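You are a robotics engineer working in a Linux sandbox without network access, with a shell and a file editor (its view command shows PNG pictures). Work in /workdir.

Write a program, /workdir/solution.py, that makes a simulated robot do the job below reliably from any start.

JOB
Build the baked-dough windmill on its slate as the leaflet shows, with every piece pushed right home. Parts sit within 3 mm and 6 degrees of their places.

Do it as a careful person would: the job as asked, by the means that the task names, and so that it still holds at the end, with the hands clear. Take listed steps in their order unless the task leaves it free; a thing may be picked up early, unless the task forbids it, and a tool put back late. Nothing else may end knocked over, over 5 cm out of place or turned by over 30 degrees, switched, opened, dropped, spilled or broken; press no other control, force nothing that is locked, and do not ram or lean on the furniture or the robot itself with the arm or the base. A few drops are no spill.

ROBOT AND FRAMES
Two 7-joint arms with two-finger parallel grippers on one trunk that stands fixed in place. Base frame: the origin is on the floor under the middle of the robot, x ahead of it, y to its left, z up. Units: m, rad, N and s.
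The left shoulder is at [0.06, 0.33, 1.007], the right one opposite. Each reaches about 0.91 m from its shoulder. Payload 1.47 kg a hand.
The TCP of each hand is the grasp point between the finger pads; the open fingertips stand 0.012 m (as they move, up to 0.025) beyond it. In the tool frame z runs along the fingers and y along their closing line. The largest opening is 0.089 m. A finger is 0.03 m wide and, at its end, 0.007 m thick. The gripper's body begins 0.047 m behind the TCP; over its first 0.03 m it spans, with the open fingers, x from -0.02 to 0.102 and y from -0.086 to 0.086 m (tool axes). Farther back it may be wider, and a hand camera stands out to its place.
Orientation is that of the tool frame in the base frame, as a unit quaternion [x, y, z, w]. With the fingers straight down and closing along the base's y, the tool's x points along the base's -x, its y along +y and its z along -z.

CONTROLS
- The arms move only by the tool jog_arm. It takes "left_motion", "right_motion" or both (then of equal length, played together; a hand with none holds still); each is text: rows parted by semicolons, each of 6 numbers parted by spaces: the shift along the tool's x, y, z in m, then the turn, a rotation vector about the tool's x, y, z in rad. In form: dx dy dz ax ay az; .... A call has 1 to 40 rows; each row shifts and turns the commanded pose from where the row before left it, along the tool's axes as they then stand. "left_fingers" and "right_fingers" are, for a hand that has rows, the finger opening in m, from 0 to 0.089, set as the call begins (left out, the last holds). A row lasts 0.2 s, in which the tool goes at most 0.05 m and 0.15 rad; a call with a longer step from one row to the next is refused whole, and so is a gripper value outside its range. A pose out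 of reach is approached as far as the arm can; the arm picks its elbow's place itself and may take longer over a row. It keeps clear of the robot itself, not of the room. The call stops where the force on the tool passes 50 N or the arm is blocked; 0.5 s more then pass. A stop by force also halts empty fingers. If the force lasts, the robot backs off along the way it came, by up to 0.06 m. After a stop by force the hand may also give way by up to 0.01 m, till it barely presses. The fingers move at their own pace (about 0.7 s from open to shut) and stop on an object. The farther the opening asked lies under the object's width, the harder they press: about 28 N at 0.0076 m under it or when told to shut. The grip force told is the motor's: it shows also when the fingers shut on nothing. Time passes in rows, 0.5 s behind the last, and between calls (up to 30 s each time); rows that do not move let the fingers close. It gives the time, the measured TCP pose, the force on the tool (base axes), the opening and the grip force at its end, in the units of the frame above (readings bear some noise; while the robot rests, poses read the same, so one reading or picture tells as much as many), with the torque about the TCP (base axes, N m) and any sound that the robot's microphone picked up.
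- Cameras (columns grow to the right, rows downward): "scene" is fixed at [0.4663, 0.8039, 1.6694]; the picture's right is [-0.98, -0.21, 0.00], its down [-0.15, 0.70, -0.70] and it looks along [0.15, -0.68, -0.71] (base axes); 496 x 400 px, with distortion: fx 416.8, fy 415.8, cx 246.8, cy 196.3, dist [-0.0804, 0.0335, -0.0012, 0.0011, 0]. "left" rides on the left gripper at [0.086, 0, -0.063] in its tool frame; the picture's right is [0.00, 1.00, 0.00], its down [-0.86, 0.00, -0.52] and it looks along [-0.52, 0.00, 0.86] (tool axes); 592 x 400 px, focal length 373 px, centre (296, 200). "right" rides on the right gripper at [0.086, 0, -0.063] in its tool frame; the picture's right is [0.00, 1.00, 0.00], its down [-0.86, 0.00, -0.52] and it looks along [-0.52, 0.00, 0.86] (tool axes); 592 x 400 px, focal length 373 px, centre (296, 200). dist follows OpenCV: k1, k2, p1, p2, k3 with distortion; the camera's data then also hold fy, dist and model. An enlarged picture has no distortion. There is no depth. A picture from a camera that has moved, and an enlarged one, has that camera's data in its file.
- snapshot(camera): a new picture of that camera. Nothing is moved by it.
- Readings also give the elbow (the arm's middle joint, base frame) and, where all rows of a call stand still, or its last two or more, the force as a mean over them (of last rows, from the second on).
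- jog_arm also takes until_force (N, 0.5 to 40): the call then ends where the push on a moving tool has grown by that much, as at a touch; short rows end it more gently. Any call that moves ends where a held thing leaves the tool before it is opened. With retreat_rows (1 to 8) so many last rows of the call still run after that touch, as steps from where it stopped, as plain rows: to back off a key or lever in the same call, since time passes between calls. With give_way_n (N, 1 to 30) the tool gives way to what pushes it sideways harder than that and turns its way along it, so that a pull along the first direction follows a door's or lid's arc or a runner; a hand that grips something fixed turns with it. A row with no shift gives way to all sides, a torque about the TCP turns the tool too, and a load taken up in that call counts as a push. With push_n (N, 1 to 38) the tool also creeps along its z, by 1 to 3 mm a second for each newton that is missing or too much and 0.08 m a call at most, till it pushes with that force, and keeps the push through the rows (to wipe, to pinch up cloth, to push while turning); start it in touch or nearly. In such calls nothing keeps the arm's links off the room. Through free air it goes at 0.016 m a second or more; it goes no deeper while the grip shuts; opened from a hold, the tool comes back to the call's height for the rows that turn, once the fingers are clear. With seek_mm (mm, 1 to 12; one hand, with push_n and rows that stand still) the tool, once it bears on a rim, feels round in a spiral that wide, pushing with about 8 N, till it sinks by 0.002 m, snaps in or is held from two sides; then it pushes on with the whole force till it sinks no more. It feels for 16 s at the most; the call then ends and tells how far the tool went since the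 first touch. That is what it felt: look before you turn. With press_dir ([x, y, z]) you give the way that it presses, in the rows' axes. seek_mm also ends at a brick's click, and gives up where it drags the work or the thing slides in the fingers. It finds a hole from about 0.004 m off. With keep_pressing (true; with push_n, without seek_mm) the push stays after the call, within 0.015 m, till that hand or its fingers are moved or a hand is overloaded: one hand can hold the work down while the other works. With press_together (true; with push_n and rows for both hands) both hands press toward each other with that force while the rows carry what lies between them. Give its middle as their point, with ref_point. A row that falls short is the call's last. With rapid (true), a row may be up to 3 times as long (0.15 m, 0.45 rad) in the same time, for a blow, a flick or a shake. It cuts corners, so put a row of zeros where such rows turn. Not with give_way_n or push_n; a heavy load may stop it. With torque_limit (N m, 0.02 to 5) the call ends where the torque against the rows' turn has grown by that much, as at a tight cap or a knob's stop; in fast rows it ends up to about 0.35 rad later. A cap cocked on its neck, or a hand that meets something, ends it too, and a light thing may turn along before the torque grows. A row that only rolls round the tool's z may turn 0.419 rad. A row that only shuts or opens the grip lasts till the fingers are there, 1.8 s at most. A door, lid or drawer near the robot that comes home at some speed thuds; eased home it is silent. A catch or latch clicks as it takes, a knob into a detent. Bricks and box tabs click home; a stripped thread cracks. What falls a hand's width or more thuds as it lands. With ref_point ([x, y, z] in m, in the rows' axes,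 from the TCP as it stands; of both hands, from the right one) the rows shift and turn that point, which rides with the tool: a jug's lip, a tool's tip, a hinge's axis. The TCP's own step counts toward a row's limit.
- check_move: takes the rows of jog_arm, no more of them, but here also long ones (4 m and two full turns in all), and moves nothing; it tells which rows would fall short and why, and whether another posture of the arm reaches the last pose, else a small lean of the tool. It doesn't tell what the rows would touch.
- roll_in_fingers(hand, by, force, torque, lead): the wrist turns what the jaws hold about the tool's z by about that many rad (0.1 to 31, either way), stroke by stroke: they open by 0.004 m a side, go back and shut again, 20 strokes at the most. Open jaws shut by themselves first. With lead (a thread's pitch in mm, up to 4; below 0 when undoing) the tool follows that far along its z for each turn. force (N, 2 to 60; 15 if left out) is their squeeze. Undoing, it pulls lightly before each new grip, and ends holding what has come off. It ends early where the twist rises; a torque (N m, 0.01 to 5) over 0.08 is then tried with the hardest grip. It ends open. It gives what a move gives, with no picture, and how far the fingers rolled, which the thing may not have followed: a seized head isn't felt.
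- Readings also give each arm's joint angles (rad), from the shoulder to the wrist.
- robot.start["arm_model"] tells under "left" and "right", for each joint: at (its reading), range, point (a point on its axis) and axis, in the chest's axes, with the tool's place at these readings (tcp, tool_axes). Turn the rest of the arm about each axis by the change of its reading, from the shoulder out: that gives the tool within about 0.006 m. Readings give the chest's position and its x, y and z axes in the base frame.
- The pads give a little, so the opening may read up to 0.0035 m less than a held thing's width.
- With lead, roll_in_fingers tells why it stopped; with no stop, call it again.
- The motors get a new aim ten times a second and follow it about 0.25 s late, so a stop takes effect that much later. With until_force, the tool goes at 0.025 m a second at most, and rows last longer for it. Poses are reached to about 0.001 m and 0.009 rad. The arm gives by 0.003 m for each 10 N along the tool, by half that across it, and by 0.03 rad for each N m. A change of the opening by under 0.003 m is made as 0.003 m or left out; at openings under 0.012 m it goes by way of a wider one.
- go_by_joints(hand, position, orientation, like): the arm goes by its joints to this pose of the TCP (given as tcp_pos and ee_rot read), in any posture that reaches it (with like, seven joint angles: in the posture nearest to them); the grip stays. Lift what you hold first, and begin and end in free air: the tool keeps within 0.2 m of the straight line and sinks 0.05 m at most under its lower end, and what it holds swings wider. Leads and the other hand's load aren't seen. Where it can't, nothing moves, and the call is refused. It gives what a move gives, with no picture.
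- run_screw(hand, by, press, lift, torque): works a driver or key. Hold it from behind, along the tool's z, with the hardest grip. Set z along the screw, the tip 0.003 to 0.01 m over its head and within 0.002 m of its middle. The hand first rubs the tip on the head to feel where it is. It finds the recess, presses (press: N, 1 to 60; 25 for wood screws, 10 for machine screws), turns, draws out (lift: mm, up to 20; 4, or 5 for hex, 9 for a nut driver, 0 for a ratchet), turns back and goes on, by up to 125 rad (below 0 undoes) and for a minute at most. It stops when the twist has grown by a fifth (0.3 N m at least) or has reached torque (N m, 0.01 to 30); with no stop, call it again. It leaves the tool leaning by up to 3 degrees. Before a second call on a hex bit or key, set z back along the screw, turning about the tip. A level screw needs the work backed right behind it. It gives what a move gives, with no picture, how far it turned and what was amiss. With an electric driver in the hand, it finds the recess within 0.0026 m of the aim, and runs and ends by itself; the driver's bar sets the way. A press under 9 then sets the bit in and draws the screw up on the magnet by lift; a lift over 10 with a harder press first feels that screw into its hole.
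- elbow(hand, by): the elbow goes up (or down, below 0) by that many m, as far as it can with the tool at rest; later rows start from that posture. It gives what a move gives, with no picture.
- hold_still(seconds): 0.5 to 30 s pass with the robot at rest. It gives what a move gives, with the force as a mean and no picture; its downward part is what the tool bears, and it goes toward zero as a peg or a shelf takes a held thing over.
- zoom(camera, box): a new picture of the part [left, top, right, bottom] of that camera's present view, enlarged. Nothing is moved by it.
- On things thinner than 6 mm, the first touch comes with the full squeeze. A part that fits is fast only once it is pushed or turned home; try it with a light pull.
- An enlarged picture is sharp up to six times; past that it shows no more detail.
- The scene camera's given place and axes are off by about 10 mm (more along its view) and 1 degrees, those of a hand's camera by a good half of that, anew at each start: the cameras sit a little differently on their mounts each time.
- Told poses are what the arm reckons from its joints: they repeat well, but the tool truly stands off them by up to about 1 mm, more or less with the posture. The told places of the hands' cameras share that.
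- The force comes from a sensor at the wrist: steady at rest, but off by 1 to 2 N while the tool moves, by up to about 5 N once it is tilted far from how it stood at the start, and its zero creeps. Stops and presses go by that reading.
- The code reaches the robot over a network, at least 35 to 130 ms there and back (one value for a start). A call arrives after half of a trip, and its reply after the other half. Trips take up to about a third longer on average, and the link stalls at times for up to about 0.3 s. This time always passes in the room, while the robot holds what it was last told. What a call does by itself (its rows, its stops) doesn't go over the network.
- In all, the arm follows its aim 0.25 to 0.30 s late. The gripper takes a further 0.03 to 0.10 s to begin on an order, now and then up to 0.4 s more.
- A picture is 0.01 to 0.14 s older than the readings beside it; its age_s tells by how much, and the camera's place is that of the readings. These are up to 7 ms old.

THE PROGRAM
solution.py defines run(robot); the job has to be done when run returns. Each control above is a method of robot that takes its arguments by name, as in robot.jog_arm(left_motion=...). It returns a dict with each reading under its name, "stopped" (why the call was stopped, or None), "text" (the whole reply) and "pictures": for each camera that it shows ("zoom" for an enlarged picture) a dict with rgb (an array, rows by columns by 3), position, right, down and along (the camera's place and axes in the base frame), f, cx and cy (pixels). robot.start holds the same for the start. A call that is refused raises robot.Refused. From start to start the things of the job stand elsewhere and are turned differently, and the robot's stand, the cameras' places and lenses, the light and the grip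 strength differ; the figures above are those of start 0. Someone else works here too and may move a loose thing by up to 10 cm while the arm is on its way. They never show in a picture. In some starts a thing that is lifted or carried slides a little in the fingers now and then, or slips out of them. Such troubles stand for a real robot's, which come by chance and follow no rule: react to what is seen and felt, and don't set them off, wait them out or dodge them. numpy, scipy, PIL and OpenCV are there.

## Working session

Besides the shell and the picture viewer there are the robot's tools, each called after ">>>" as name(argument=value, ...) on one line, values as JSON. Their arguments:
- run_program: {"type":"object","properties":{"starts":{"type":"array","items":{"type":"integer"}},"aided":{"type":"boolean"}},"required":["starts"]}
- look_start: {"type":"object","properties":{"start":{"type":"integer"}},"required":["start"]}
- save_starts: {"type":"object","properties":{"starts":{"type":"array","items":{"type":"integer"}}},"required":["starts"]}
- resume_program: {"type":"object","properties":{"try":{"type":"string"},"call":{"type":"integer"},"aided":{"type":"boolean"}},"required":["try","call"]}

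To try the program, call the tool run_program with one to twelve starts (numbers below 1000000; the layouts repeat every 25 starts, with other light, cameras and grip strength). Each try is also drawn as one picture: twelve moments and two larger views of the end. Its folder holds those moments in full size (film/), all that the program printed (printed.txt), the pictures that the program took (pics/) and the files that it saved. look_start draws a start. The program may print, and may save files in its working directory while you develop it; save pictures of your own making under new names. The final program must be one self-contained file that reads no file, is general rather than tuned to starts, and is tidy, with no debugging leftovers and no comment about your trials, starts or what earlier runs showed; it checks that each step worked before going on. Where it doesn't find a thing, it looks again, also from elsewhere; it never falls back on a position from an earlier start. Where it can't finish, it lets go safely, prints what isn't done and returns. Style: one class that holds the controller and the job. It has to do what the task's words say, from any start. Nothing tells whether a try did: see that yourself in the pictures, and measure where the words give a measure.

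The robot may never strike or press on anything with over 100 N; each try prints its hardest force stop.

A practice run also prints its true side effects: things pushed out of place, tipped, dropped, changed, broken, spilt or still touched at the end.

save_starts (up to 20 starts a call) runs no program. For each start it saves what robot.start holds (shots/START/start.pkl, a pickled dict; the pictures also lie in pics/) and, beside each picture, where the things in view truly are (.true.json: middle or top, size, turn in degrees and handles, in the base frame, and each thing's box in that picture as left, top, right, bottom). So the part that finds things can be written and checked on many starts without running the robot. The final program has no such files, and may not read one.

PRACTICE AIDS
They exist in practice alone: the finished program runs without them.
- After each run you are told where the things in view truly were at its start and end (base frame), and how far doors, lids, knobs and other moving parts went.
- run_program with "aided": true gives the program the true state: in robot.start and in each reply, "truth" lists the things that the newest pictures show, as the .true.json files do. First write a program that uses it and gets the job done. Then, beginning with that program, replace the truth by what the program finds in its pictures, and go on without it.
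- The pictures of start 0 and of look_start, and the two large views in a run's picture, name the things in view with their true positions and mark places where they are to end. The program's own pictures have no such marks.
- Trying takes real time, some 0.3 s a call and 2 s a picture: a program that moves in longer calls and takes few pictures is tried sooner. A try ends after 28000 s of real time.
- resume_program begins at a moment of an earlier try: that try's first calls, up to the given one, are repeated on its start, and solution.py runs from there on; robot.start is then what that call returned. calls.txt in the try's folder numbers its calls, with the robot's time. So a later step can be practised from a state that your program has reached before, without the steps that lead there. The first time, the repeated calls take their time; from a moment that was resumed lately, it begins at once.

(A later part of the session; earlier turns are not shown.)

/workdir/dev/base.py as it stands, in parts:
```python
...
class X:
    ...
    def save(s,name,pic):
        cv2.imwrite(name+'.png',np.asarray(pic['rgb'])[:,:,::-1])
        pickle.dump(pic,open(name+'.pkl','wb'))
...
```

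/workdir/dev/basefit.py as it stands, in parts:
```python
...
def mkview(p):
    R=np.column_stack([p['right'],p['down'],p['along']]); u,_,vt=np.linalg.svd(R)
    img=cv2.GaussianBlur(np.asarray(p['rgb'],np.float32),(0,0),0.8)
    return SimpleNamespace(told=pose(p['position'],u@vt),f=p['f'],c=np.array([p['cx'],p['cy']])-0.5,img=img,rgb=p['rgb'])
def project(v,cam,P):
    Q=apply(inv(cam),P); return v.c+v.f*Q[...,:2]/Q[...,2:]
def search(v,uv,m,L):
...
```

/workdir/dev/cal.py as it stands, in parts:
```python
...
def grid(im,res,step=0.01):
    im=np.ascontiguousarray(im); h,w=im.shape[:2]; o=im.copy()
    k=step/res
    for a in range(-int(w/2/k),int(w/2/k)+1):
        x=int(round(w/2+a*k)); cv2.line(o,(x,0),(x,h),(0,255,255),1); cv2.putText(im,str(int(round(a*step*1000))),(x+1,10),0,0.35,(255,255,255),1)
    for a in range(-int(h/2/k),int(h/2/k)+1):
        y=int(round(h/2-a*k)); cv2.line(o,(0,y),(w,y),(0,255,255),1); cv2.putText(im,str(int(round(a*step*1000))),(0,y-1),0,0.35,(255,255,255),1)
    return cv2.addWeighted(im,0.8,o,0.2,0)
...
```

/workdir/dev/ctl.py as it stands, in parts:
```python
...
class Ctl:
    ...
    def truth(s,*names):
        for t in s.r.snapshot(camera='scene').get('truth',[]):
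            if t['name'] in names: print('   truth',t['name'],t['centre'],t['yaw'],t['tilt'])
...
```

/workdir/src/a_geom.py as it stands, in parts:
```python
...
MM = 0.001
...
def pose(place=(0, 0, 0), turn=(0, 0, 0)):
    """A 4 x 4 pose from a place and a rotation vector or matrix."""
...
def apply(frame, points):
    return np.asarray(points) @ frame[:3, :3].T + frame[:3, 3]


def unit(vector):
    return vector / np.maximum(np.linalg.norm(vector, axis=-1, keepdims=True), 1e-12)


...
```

View /workdir/runs/012_start51/film.png

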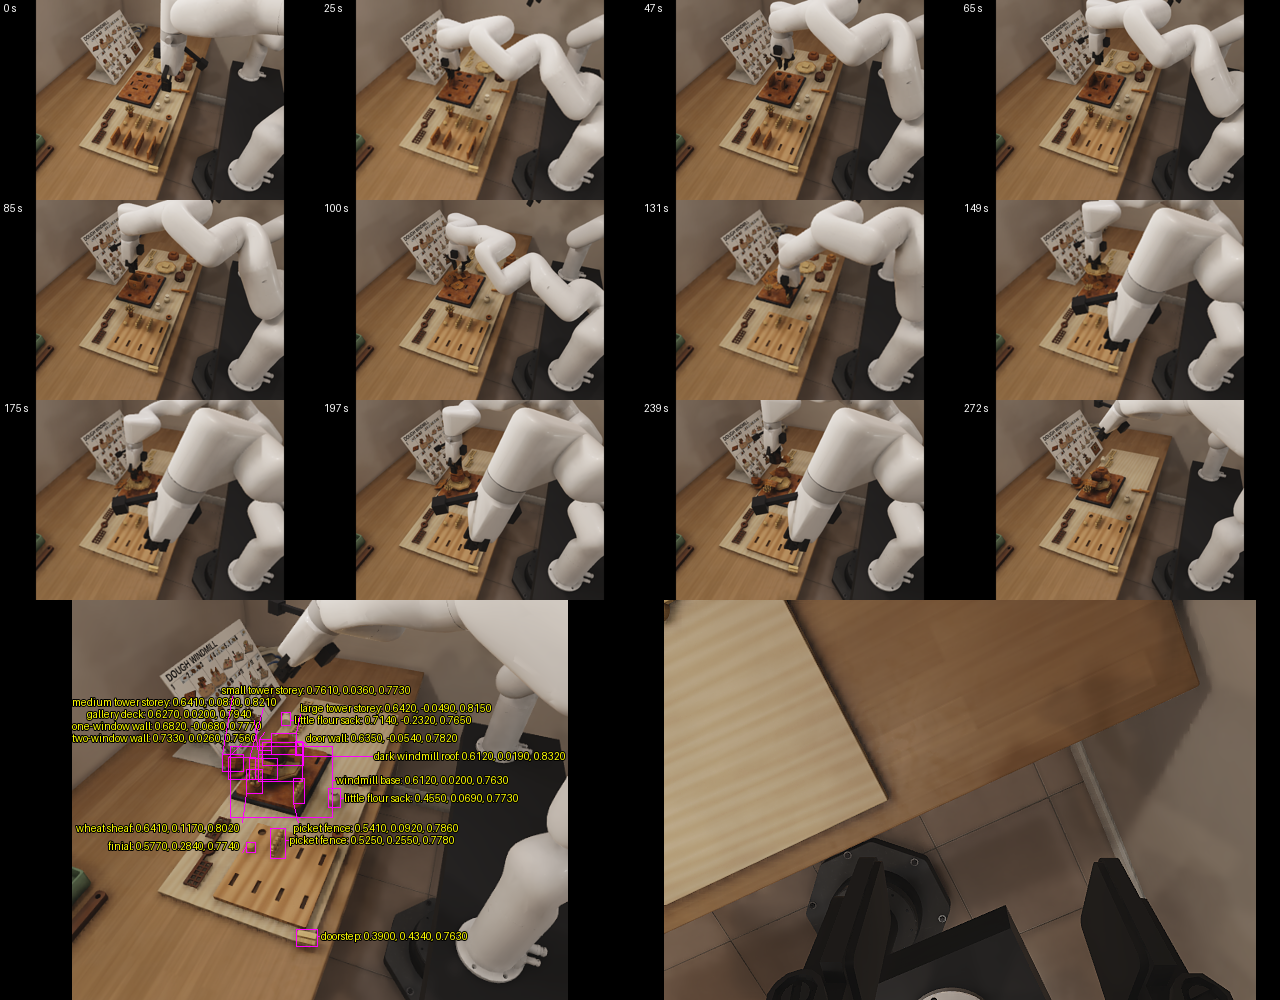

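```bash
cd /workdir
cat dev/cal.py dev/mosaic.py dev/basefit.py; python -c "
import pickle
p=pickle.load(open('runs/012_start1/door_0.pkl','rb')); print(p.keys(), p['rgb'].shape, p['f'],p['cx'],p['cy']); print(p['now'].keys())
t=pickle.load(open('runs/011_start1/truth.pkl','rb')); print(t[0] if isinstance(t,list) else t.keys())
"; ls runs/012_start26
```

```text
import pickle,cv2,numpy as np,glob,sys
from scipy.spatial.transform import Rotation as Rot
from scipy.optimize import least_squares
def cam(p,c):
    R=np.column_stack([p['right'],p['down'],p['along']]); u,_,vt=np.linalg.svd(R); R=u@vt
    return np.array(p['position'])+R@c[:3], R@Rot.from_rotvec(c[3:6]).as_matrix()
def proj(p,c,X):
    t,R=cam(p,c); Y=(X-t)@R
    return np.stack([p['cx']+p['f']*Y[:,0]/Y[:,2],p['cy']+p['f']*Y[:,1]/Y[:,2]],1)
def back(p,c,uv,z):
    t,R=cam(p,c); uv=np.atleast_2d(uv).astype(float)
    d=np.column_stack([(uv[:,0]-p['cx'])/p['f'],(uv[:,1]-p['cy'])/p['f'],np.ones(len(uv))])@R.T
    return t+d*((z-t[2])/d[:,2])[:,None]
def rect(p,c,o,ex,ey,n,res):
    j,i=np.meshgrid(np.arange(n[0]),np.arange(n[1]))
    X=np.array(o)+(j.ravel()-n[0]/2)[:,None]*res*np.array(ex)-(i.ravel()-n[1]/2)[:,None]*res*np.array(ey)
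    uv=proj(p,c,X).reshape(n[1],n[0],2).astype(np.float32)
    return cv2.remap(p['rgb'],uv[...,0],uv[...,1],cv2.INTER_CUBIC)
def grid(im,res,step=0.01):
    im=np.ascontiguousarray(im); h,w=im.shape[:2]; o=im.copy()
    k=step/res
    for a in range(-int(w/2/k),int(w/2/k)+1):
        x=int(round(w/2+a*k)); cv2.line(o,(x,0),(x,h),(0,255,255),1); cv2.putText(im,str(int(round(a*step*1000))),(x+1,10),0,0.35,(255,255,255),1)
    for a in range(-int(h/2/k),int(h/2/k)+1):
        y=int(round(h/2-a*k)); cv2.line(o,(0,y),(w,y),(0,255,255),1); cv2.putText(im,str(int(round(a*step*1000))),(0,y-1),0,0.35,(255,255,255),1)
    return cv2.addWeighted(im,0.8,o,0.2,0)
if __name__=='__main__':
    p=pickle.load(open('runs/008_start1/base_right0.pkl','rb'))
    im=rect(p,np.zeros(6),[0.61,0.02,0.774],[0,-1,0],[1,0,0],(1100,860),0.00025)
    cv2.imwrite('dev/v.png',grid(np.clip(im*1.4,0,255).astype(np.uint8),0.00025)[:,:,::-1])
    for h in ('right','left'):
      for i in range(6):
        p=pickle.load(open(f'runs/008_start1/base_{h}{i}.pkl','rb'))
        t,R=cam(p,np.zeros(6)); tp,tR=p['tool']
        print(h,i,np.round(tR.T@(t-tp),4),np.round(Rot.from_matrix(tR.T@R).as_rotvec(),4),p['f'],p['cx'],p['cy'])
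    p=pickle.load(open(f'runs/008_start1/base_z0.pkl','rb'));print({k:v for k,v in p.items() if k!='rgb'})
import pickle,cv2,numpy as np
a=pickle.load(open('a.pkl','rb'))
S=6
M=np.zeros((330*S,540*S,3),np.uint8)
for i in range(25):
    z=pickle.load(open(f'z{i}.pkl','rb'))
    k=z['f']/a['f']
    # mosaic px U=(u)*S ; z px = (u-cx)*k+zcx
    A=np.array([[k/S,0,z['cx']-a['cx']*k],[0,k/S,z['cy']-a['cy']*k]])
    w=cv2.warpAffine(z['rgb'],A,(M.shape[1],M.shape[0]),flags=cv2.INTER_LINEAR|cv2.WARP_INVERSE_MAP)
    m=cv2.warpAffine(np.full(z['rgb'].shape[:2],255,np.uint8),A,(M.shape[1],M.shape[0]),flags=cv2.INTER_LINEAR|cv2.WARP_INVERSE_MAP)==255
    g=170/np.percentile(z['rgb'][...,0],80)
    M[m]=np.clip(w[m]*g*1.25,0,255)
M=M[::-1,::-1,::-1]
cv2.imwrite('/workdir/dev/leaf.png',M)
print(M.shape)
cv2.imwrite('/workdir/dev/leaf_a.png',M[120:760,180:1580])
cv2.imwrite('/workdir/dev/leaf_b.png',M[120:760,1540:2940])
cv2.imwrite('/workdir/dev/leaf_c.png',M[700:1340,1540:2940])
cv2.imwrite('/workdir/dev/leaf_d.png',M[1300:1980,120:1100])
cv2.imwrite('/workdir/dev/leaf_e.png',M[1300:1980,1100:2940])
cv2.imwrite('/workdir/dev/leaf_f.png',M[700:1340,150:1580])
import sys,pickle; sys.path.insert(0,'src'); sys.path.insert(0,'dev')
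from a_geom import *
from scipy.optimize import least_squares
from scipy.ndimage import map_coordinates
def mkview(p):
    R=np.column_stack([p['right'],p['down'],p['along']]); u,_,vt=np.linalg.svd(R)
    img=cv2.GaussianBlur(np.asarray(p['rgb'],np.float32),(0,0),0.8)
    return SimpleNamespace(told=pose(p['position'],u@vt),f=p['f'],c=np.array([p['cx'],p['cy']])-0.5,img=img,rgb=p['rgb'])
def project(v,cam,P):
    Q=apply(inv(cam),P); return v.c+v.f*Q[...,:2]/Q[...,2:]
def search(v,uv,m,L):
    s=np.arange(-L-1,L+1.01,0.5); t=np.stack([-m[:,1],m[:,0]],1)
    prof=0
    for k in (-1.5,0,1.5):
        g=(uv[:,None]+s[None,:,None]*m[:,None]+k*t[:,None]).astype(np.float32)
        prof=prof+cv2.remap(v.img,g[...,0],g[...,1],cv2.INTER_LINEAR,borderMode=cv2.BORDER_REPLICATE)/3
    G=np.linalg.norm(prof[:,2:]-prof[:,:-2],axis=2); s=s[1:-1]
    pk=(G[:,1:-1]>=G[:,2:])&(G[:,1:-1]>G[:,:-2])
    sc=np.where(pk,np.minimum(G[:,1:-1],25)*np.exp(-0.5*(s[1:-1]/(L*0.6))**2),0)
    i=sc.argmax(1)+1; n=np.arange(len(i)); a,b,c=G[n,i-1],G[n,i],G[n,i+1]
    return s[i]+0.25*(a-c)/np.minimum(a-2*b+c,-1e-6), b*(sc.max(1)>0)
if __name__=='__main__':
    # rim model: list of (name) params in mm
    D=dict(sl=31.5,sw=9.2,back=62,door=-11,sx=36.5,sy=25.5,step=-25.5,fx=73,fy=-71,hx=-91,hy=30,hr=9.7,kx=91.7,k1=59,k2=-2,kr=15.8,sl2=31.5,sw2=9.2,sl3=31.5,sw3=9.2,x0=0.,W=120.,H=90.)
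    keys=list(D)
    def rim(d):
        P=[];T=[]
        def rect(cx,cy,w,h):
            for u in np.linspace(-.4,.4,7):
                for sg in (-1,1):
                    P.append([cx+u*w,cy+sg*h/2,0]);T.append([1,0,0]);P.append([cx+sg*w/2,cy+u*h*0.8,0]);T.append([0,1,0])
        def circ(cx,cy,r):
            for a in np.linspace(0,2*np.pi,24,endpoint=False):
                P.append([cx+r*np.cos(a),cy+r*np.sin(a),0]);T.append([-np.sin(a),np.cos(a),0])
        x0=d['x0']
        rect(x0,d['back'],d['sl'],d['sw']);rect(x0,d['door'],d['sl'],d['sw']);rect(x0,d['step'],d['sl2'],d['sw2'])
        for s in (-1,1): rect(x0+s*d['sx'],d['sy'],d['sw'],d['sl']);rect(s*d['fx'],d['fy'],d['sl3'],d['sw3'])
        circ(d['hx'],d['hy'],d['hr']);circ(d['kx'],d['k1'],d['kr']);circ(d['kx'],d['k2'],d['kr'])
        for u in np.linspace(-.8,.8,15):
            for sg in (-1,1):
                P.append([u*d['W'],sg*d['H'],-0.3]);T.append([1,0,0]);P.append([sg*d['W'],u*d['H']*.9,-0.3]);T.append([0,1,0])
        return np.array(P)*MM,np.array(T,float)
    B=pose([0.61,0.02,0.774],[0,0,-np.pi/2])
    for h,names in (('right',[f'base_right{i}' for i in range(6)]+[f'base_z{i}' for i in range(6)]),('left',[f'base_left{i}' for i in range(6)])):
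        V=[mkview(pickle.load(open(f'runs/008_start1/{n}.pkl','rb'))) for n in names]
        # coarse: shift search on first view
        P,T=rim(D); x=np.zeros(6+len(keys)+6*len(V)); x[6:6+len(keys)]=list(D.values())
        def cam(x,i): 
            e=x[6+len(keys)+6*i:][:6]
            return V[i].told@pose(x[:3]*MM,x[3:6]*MM)@pose(e[:3]*MM,e[3:]*MM)
        def geo(x,i):
            P,T=rim(dict(zip(keys,x[6:6+len(keys)]))); uv=project(V[i],cam(x,i),apply(B,P)); t=unit(project(V[i],cam(x,i),apply(B,P+T*1e-4))-uv)
            return uv,np.stack([-t[:,1],t[:,0]],1)
        best=(0,)
        for dx,dy,dz in product(np.arange(-12,12,1.),np.arange(-12,12,1.),(-8,-4,0,4,8)):
            x[:3]=dx,dy,dz; uv=project(V[0],cam(x,0),apply(B,P)); 
            if 'm' not in dir(): m=geo(x,0)[1]
            g=lambda q: cv2.remap(V[0].img,q[None,:,0].astype(np.float32),q[None,:,1].astype(np.float32),1)[0]
            sc=np.linalg.norm(g(uv+m)-g(uv-m),axis=1).sum()
            if sc>best[0]: best=(sc,dx,dy,dz)
        x[:3]=best[1:]; print(best)
        for L,free in ((6,0),(6,0),(4,0),(3,1),(2,1),(1.5,1),(1.5,1)):
            obs=[]
            for i,v in enumerate(V):
                uv,m=geo(x,i); k=v.f/373; d,g=search(v,uv,m,L*k**0.7)
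                ok=(g>4)&(uv[:,0]>5)&(uv[:,0]<586)&(uv[:,1]>5)&(uv[:,1]<394)
                obs.append((ok,(uv+d[:,None]*m)[ok],m[ok]))
            def res(x):
                P,T=rim(dict(zip(keys,x[6:6+len(keys)]))); W=apply(B,P)
                r=[((project(V[i],cam(x,i),W[ok])-u)*m).sum(1)/0.4 for i,(ok,u,m) in enumerate(obs)]
                return np.concatenate(r+[(x[6:6+len(keys)]-list(D.values()))*(0.5 if free else 30),x[6+len(keys):]*np.tile([3,3,3,1,1,1.],len(V))])
            o=least_squares(res,x,loss='cauchy',f_scale=1.5 if free else 4,max_nfev=12); x=o.x
        print(h,x[:6].round(2),'med',np.median(abs(o.fun))*0.4); print({k:round(float(v),2) for k,v in zip(keys,x[6:])}); print(x[6+len(keys):].reshape(-1,6).round(1)[:7])
        np.save(f'dev/cal1_{h}.npy',x[:6]*MM); del m
dict_keys(['position', 'right', 'down', 'along', 'f', 'cx', 'cy', 'age_s', 'rgb', 'now', 'hand']) (400, 592, 3) 1201.0 270.3 225.7
dict_keys(['stopped', 'text', 'time_s', 'left_tcp_pos', 'left_ee_rot', 'left_force', 'left_moment', 'left_opening', 'left_finger_force', 'left_joint angles', 'left_elbow', 'right_tcp_pos', 'right_ee_rot', 'right_force', 'right_moment', 'right_opening', 'right_finger_force', 'right_joint angles', 'right_elbow', "left joints allow a turn about the tool's z of", 'chest position', 'chest axes', 'truth'])
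{'name': 'windmill base', 'centre': [0.61, 0.02, 0.763], 'size': [0.25, 0.19, 0.022], 'yaw': -90.0, 'tilt': 0, 'foot_top_z': [0.752, 0.774]}
axle_0.pkl
axle_1.pkl
axle_2.pkl
axle_own.pkl
cal_left0.pkl
cal_left1.pkl
cal_left2.pkl
cal_left3.pkl
calls.txt
deck_0.pkl
deck_1.pkl
deck_2.pkl
deck_own.pkl
film
film.png
large_0.pkl
large_1.pkl
large_2.pkl
large_own.pkl
lsail_0.pkl
lsail_1.pkl
lsail_2.pkl
lsail_own.pkl
medium_0.pkl
medium_1.pkl
medium_2.pkl
medium_own.pkl
pics
printed.txt
roof_0.pkl
roof_1.pkl
roof_2.pkl
roof_own.pkl
small_0.pkl
small_1.pkl
small_2.pkl
small_own.pkl
solution.py
```

```bash
cd /workdir && cat > dev/qcal.py <<'E'
import sys,pickle; sys.path.insert(0,'src'); sys.path.insert(0,'dev')
from basefit import *
def rimpts():
    P=[];T=[]
    def rect(cx,cy,w,h):
        for u in np.linspace(-.4,.4,7):
            for sg in (-1,1):
                P.append([cx+u*w,cy+sg*h/2,0]);T.append([1,0,0]);P.append([cx+sg*w/2,cy+u*h*0.8,0]);T.append([0,1,0])
    def circ(cx,cy,r):
        for a in np.linspace(0,2*np.pi,24,endpoint=False):
            P.append([cx+r*np.cos(a),cy+r*np.sin(a),0]);T.append([-np.sin(a),np.cos(a),0])
    for y in (61,-11,-25): rect(0,y,31.2,9.2)
    for s in (-1,1): rect(s*36,25,9.2,31.2);rect(s*72,-70,31.2,9.2)
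    circ(-90,30,9.6);circ(90,58,15.6);circ(90,-2,15.6)
    for u in np.linspace(-.8,.8,15):
        for sg in (-1,1):
            P.append([u*118,sg*88,-0.3]);T.append([1,0,0]);P.append([sg*118,u*88*.9,-0.3]);T.append([0,1,0])
    return np.array(P)*MM,np.array(T,float)
def qcal(files,B):
    V=[mkview(pickle.load(open(f,'rb'))) for f in files]; P,T=rimpts(); W=apply(B,P); W2=apply(B,P+T*1e-4); x=np.zeros(6)
    cam=lambda x,i: V[i].told@pose(x[:3]*MM,x[3:6]*MM)
    def geo(x,i):
        uv=project(V[i],cam(x,i),W); t=unit(project(V[i],cam(x,i),W2)-uv); return uv,np.stack([-t[:,1],t[:,0]],1)
    best=(0,); m=geo(x,0)[1]
    g=lambda q: cv2.remap(V[0].img,q[None,:,0].astype(np.float32),q[None,:,1].astype(np.float32),1)[0]
    for d in product(np.arange(-12,12,1.),np.arange(-12,12,1.),(-12,-8,-4,0,4,8,12)):
        x[:3]=d; uv=project(V[0],cam(x,0),W); sc=np.minimum(np.linalg.norm(g(uv+m)-g(uv-m),axis=1),30).sum()
        if sc>best[0]: best=(sc,*d)
    x[:3]=best[1:]
    for L in (8,6,4,3,2,1.5):
        obs=[]
        for i,v in enumerate(V):
            uv,m=geo(x,i); d,gg=search(v,uv,m,L); ok=(gg>4)&(uv[:,0]>5)&(uv[:,0]<586)&(uv[:,1]>5)&(uv[:,1]<394)
            obs.append((ok,(uv+d[:,None]*m)[ok],m[ok]))
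        o=least_squares(lambda x:np.concatenate([((project(V[i],cam(x,i),W[ok])-u)*m).sum(1)/0.4 for i,(ok,u,m) in enumerate(obs)]),x,loss='cauchy',f_scale=L); x=o.x
    print(x.round(2),np.median(abs(o.fun))*.4); return x*MM
if __name__=='__main__':
    B=pose([0.61,0.02,0.774],[0,0,-np.pi/2])
    np.save('dev/c12_1.npy',qcal([f'runs/012_start1/cal_right{i}.pkl' for i in range(4)],B))
    np.save('dev/c12_26.npy',qcal([f'runs/012_start26/cal_left{i}.pkl' for i in range(4)],B))
E
python dev/qcal.py
cat > dev/show.py <<'E'
import sys,pickle; sys.path.insert(0,'src'); sys.path.insert(0,'dev')
from basefit import *
from cal import grid
def load(name,i):
    st,h=(1,'left') if name in 'door two one fence sack step sheaf finial'.split() else (26,'right')
    p=pickle.load(open(f'runs/012_start{st}/{name}_{i}.pkl','rb')); v=mkview(p); c=np.load(f'dev/c12_{st}.npy')
    v.cam=v.told@pose(c[:3],c[3:]); n=p['now']; v.tool=pose(n[h+'_tcp_pos'],Rotation.from_quat(n[h+'_ee_rot']).as_matrix()); v.o=n[h+'_opening']
    return v
def rectify(v,ex,c,half,res):
    n=int(2*half[0]/res),int(2*half[1]/res); j,i=np.meshgrid(np.arange(n[0]),np.arange(n[1]))
    P=np.array(c)+(j-n[0]/2)[...,None]*res*np.array(ex)+(i-n[1]/2)[...,None]*res*Z
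    uv=project(v,v.cam,apply(v.tool,P.reshape(-1,3))).reshape(n[1],n[0],2).astype(np.float32)
    im=cv2.remap(v.rgb,uv[...,0],uv[...,1],cv2.INTER_CUBIC); im=(255*(im/255.)**0.7).astype(np.uint8)
    return grid(im,res)
if __name__=='__main__':
    rows=[]
    for a in sys.argv[1:]:
        name,cz,hw,hh=a.split(','); cz,hw,hh=float(cz)*MM,float(hw)*MM,float(hh)*MM; res=max(hw*2/480,hh*2/420)
        r=[]
        for i,ex in ((0,Y),(1,X)):
            v=load(name,i); im=rectify(v,ex,[0,0,cz],(res*240,res*210),res)[:419,:479]; cv2.putText(im,f'{name} {i} cz={cz*1000:.0f}',(5,410),0,.5,(255,255,0),1); r.append(im)
        try: im=load(name,2).rgb; im=(255*(im/255.)**0.7).astype(np.uint8); r.append(cv2.resize(im,(620,419)))
        except Exception: r.append(np.zeros((419,620,3),np.uint8))
        rows.append(np.hstack(r))
    cv2.imwrite('dev/v.png',np.vstack(rows)[...,::-1])
E
python dev/show.py door,40,50,40 two,40,50,40 one,40,50,40
```

```text
[-9.85  6.18 12.64 22.56  4.74  3.76] 0.5943890182776785
[-3.09 -1.54 -5.69 -7.04  3.38 -6.34] 0.1904501608835514
```

View /workdir/dev/v.png

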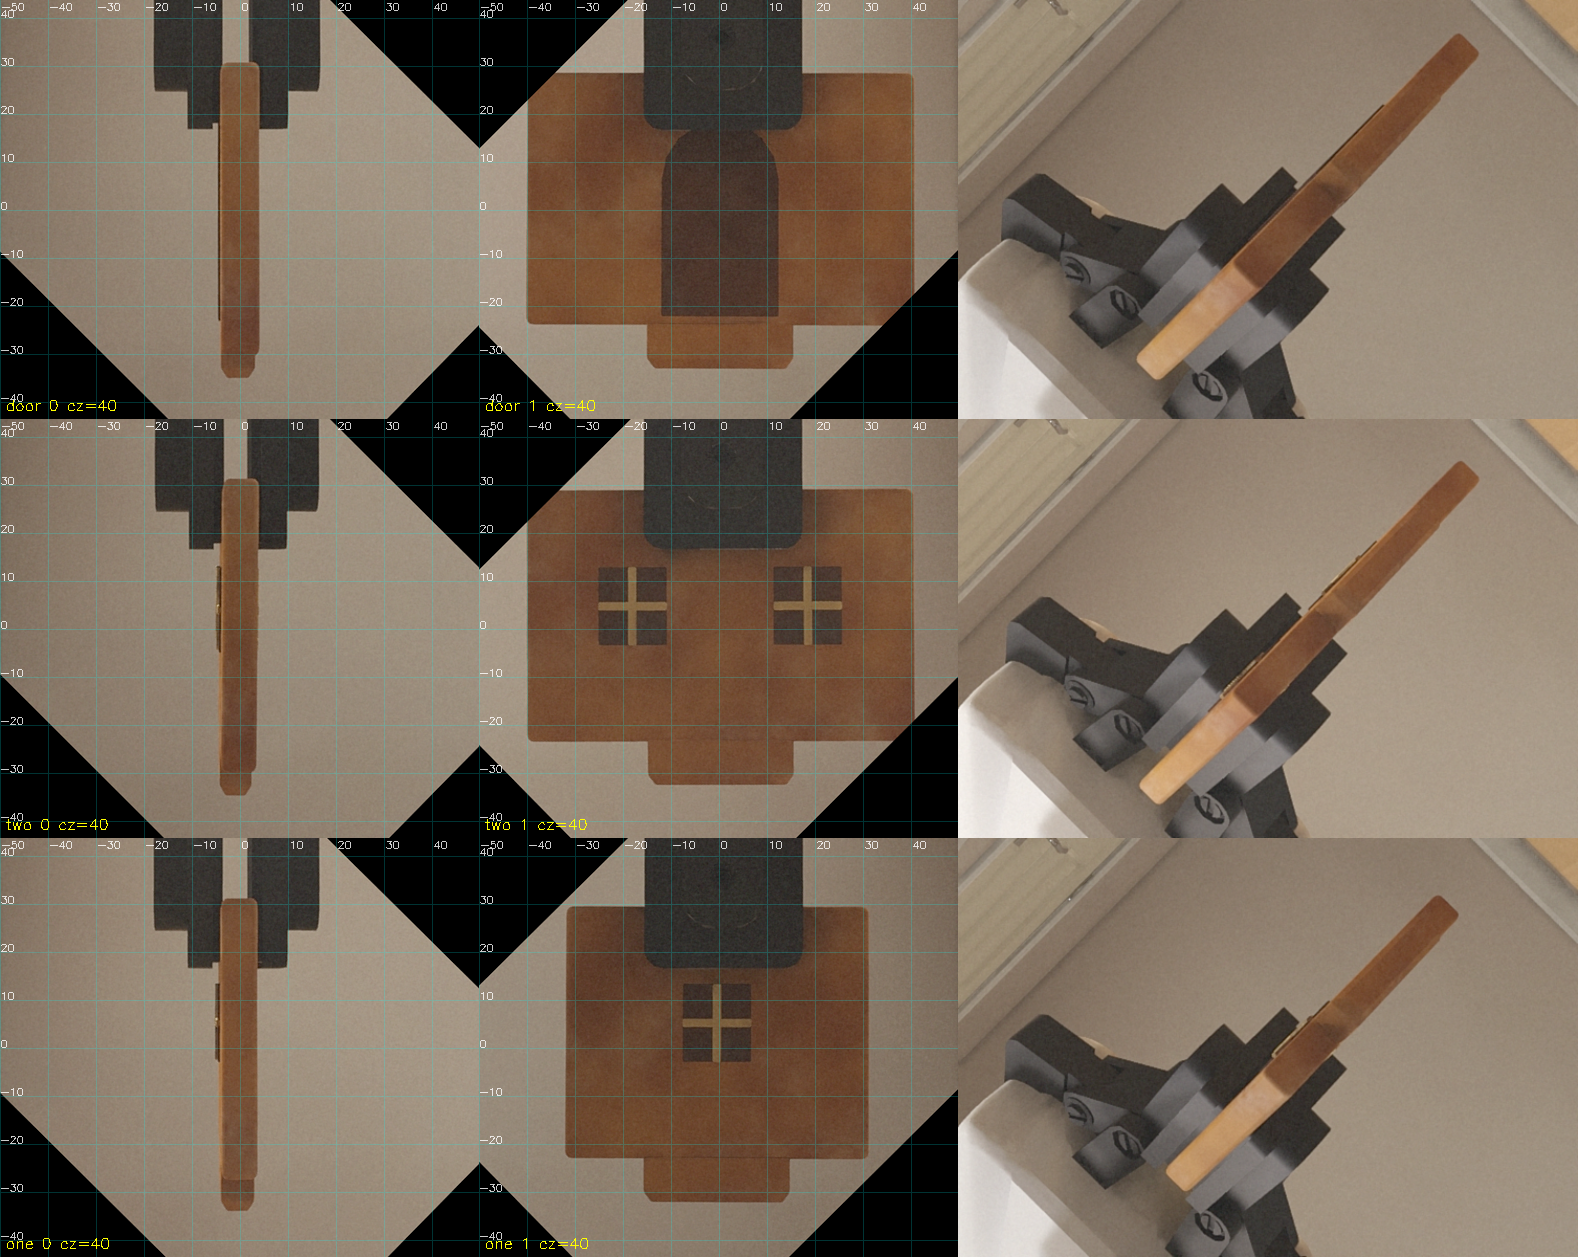

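```bash
cd /workdir && cp dev/cal1_right.npy dev/c12_1.npy && python -c "
import numpy as np; print(np.load('dev/c12_1.npy')*1000)" && python dev/show.py fence,35,40,30 sack,25,30,30 step,25,25,20
```

```text
[ -4.84814741   1.42559126  11.97318847   1.282608   -10.28017102
   0.51310659]
```

View /workdir/dev/v.png

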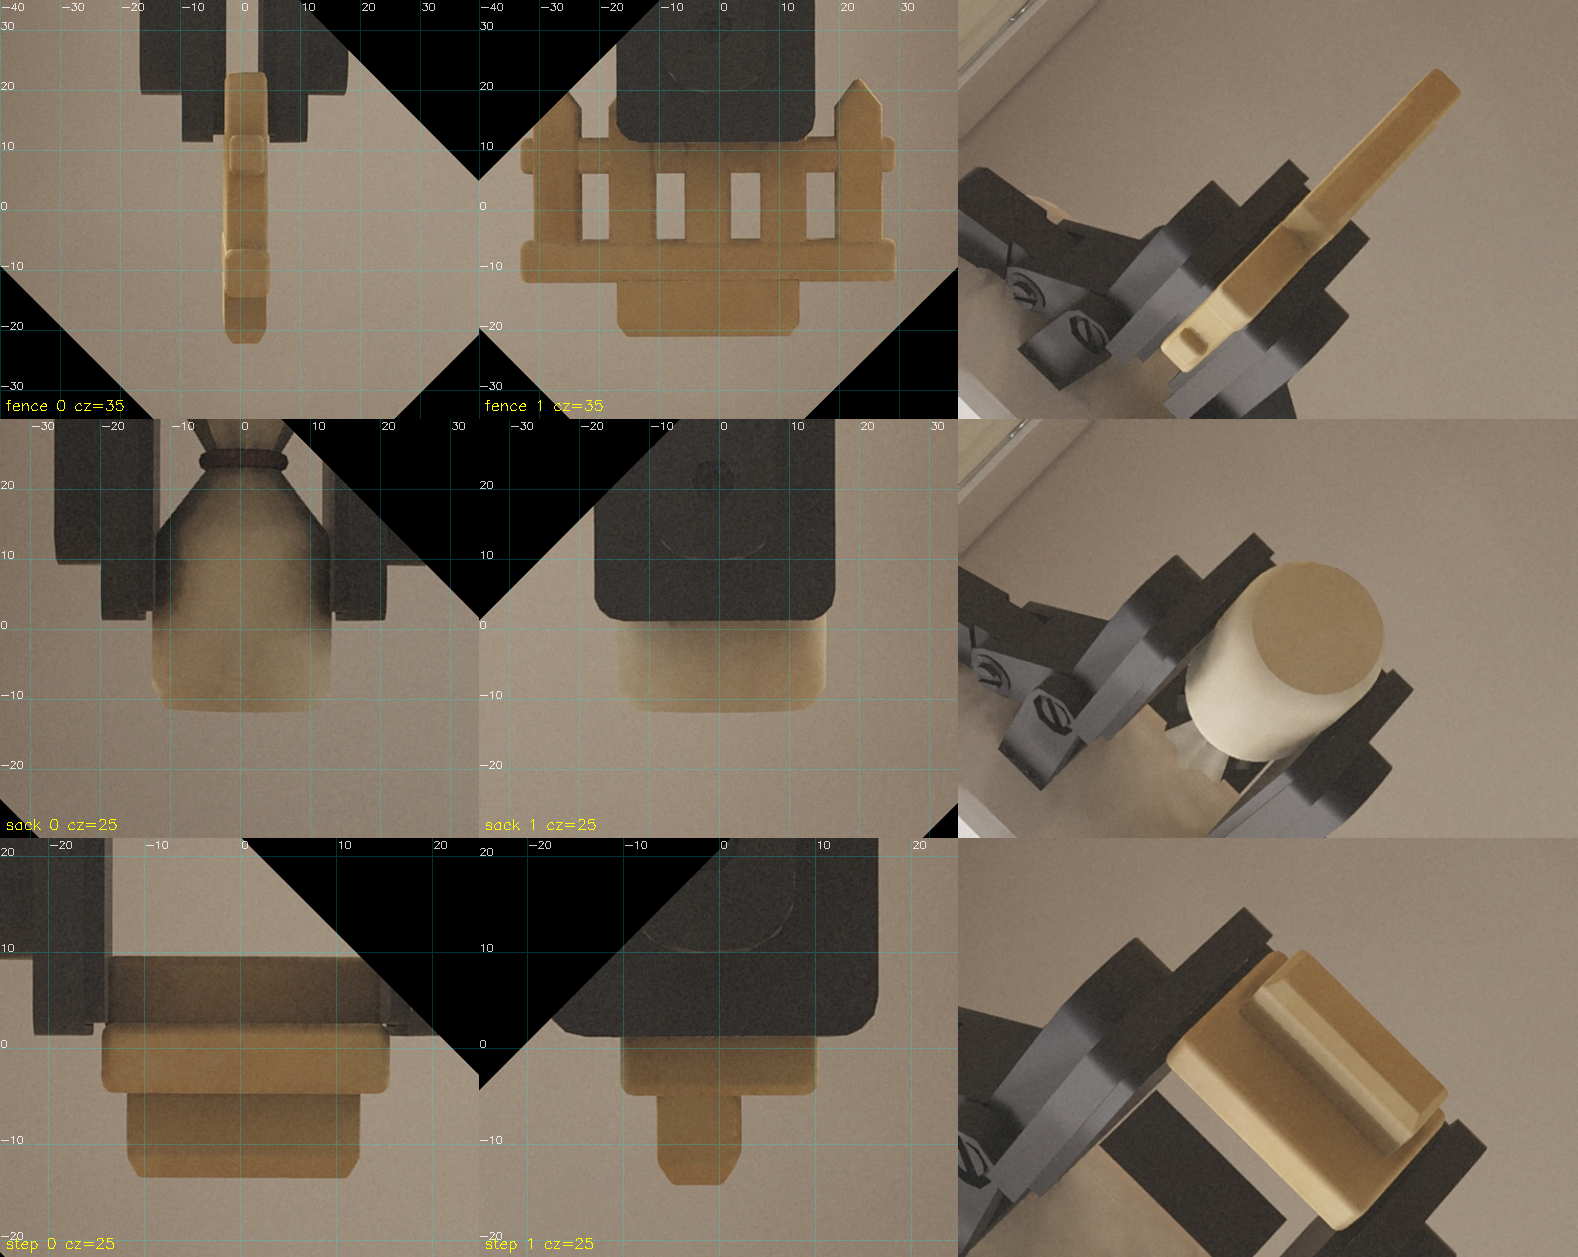

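```bash
cd /workdir && python dev/show.py sheaf,45,45,45 finial,25,25,25 deck,25,70,30
```

```text
(no output)
```

View /workdir/dev/v.png

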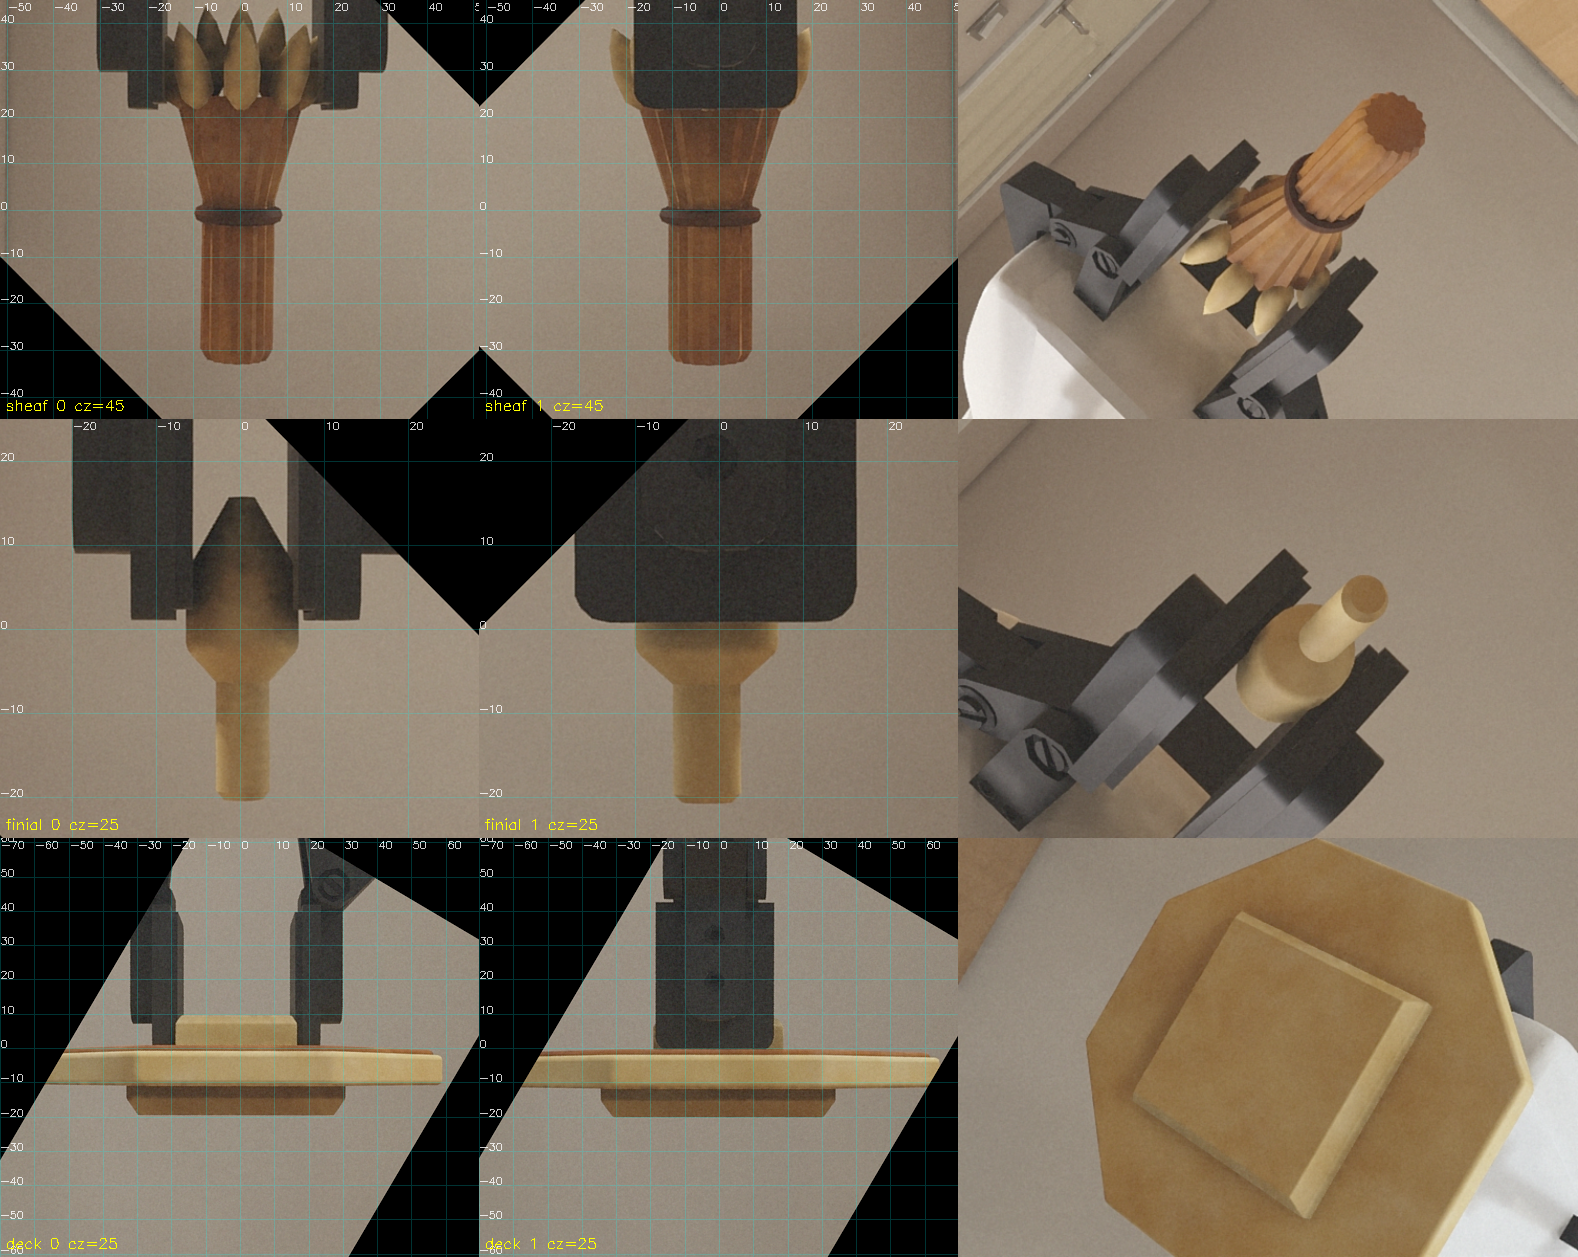

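```bash
cd /workdir && python dev/show.py large,38,45,30 medium,38,45,30 small,38,45,30
```

```text
(no output)
```

View /workdir/dev/v.png

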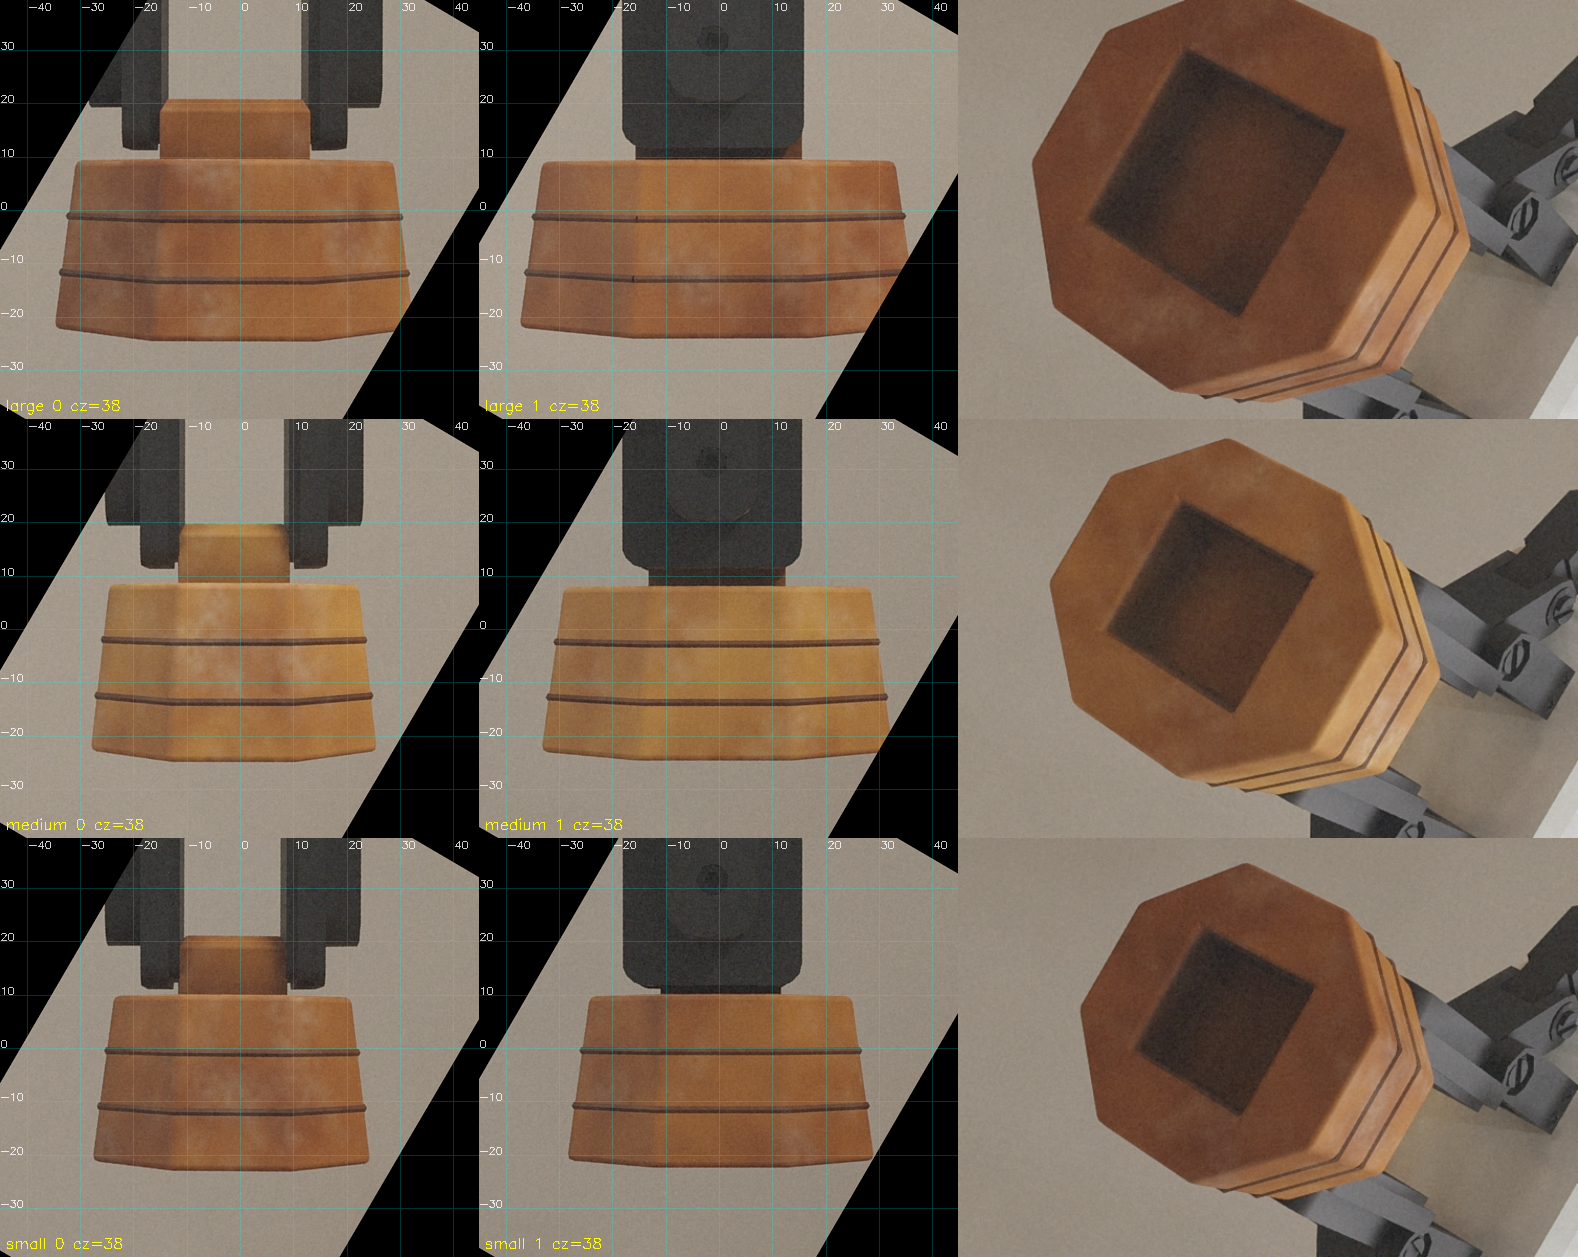

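```bash
cd /workdir && python dev/show.py roof,10,70,45 axle,22,55,30 lsail,22,110,30
```

```text
(no output)
```

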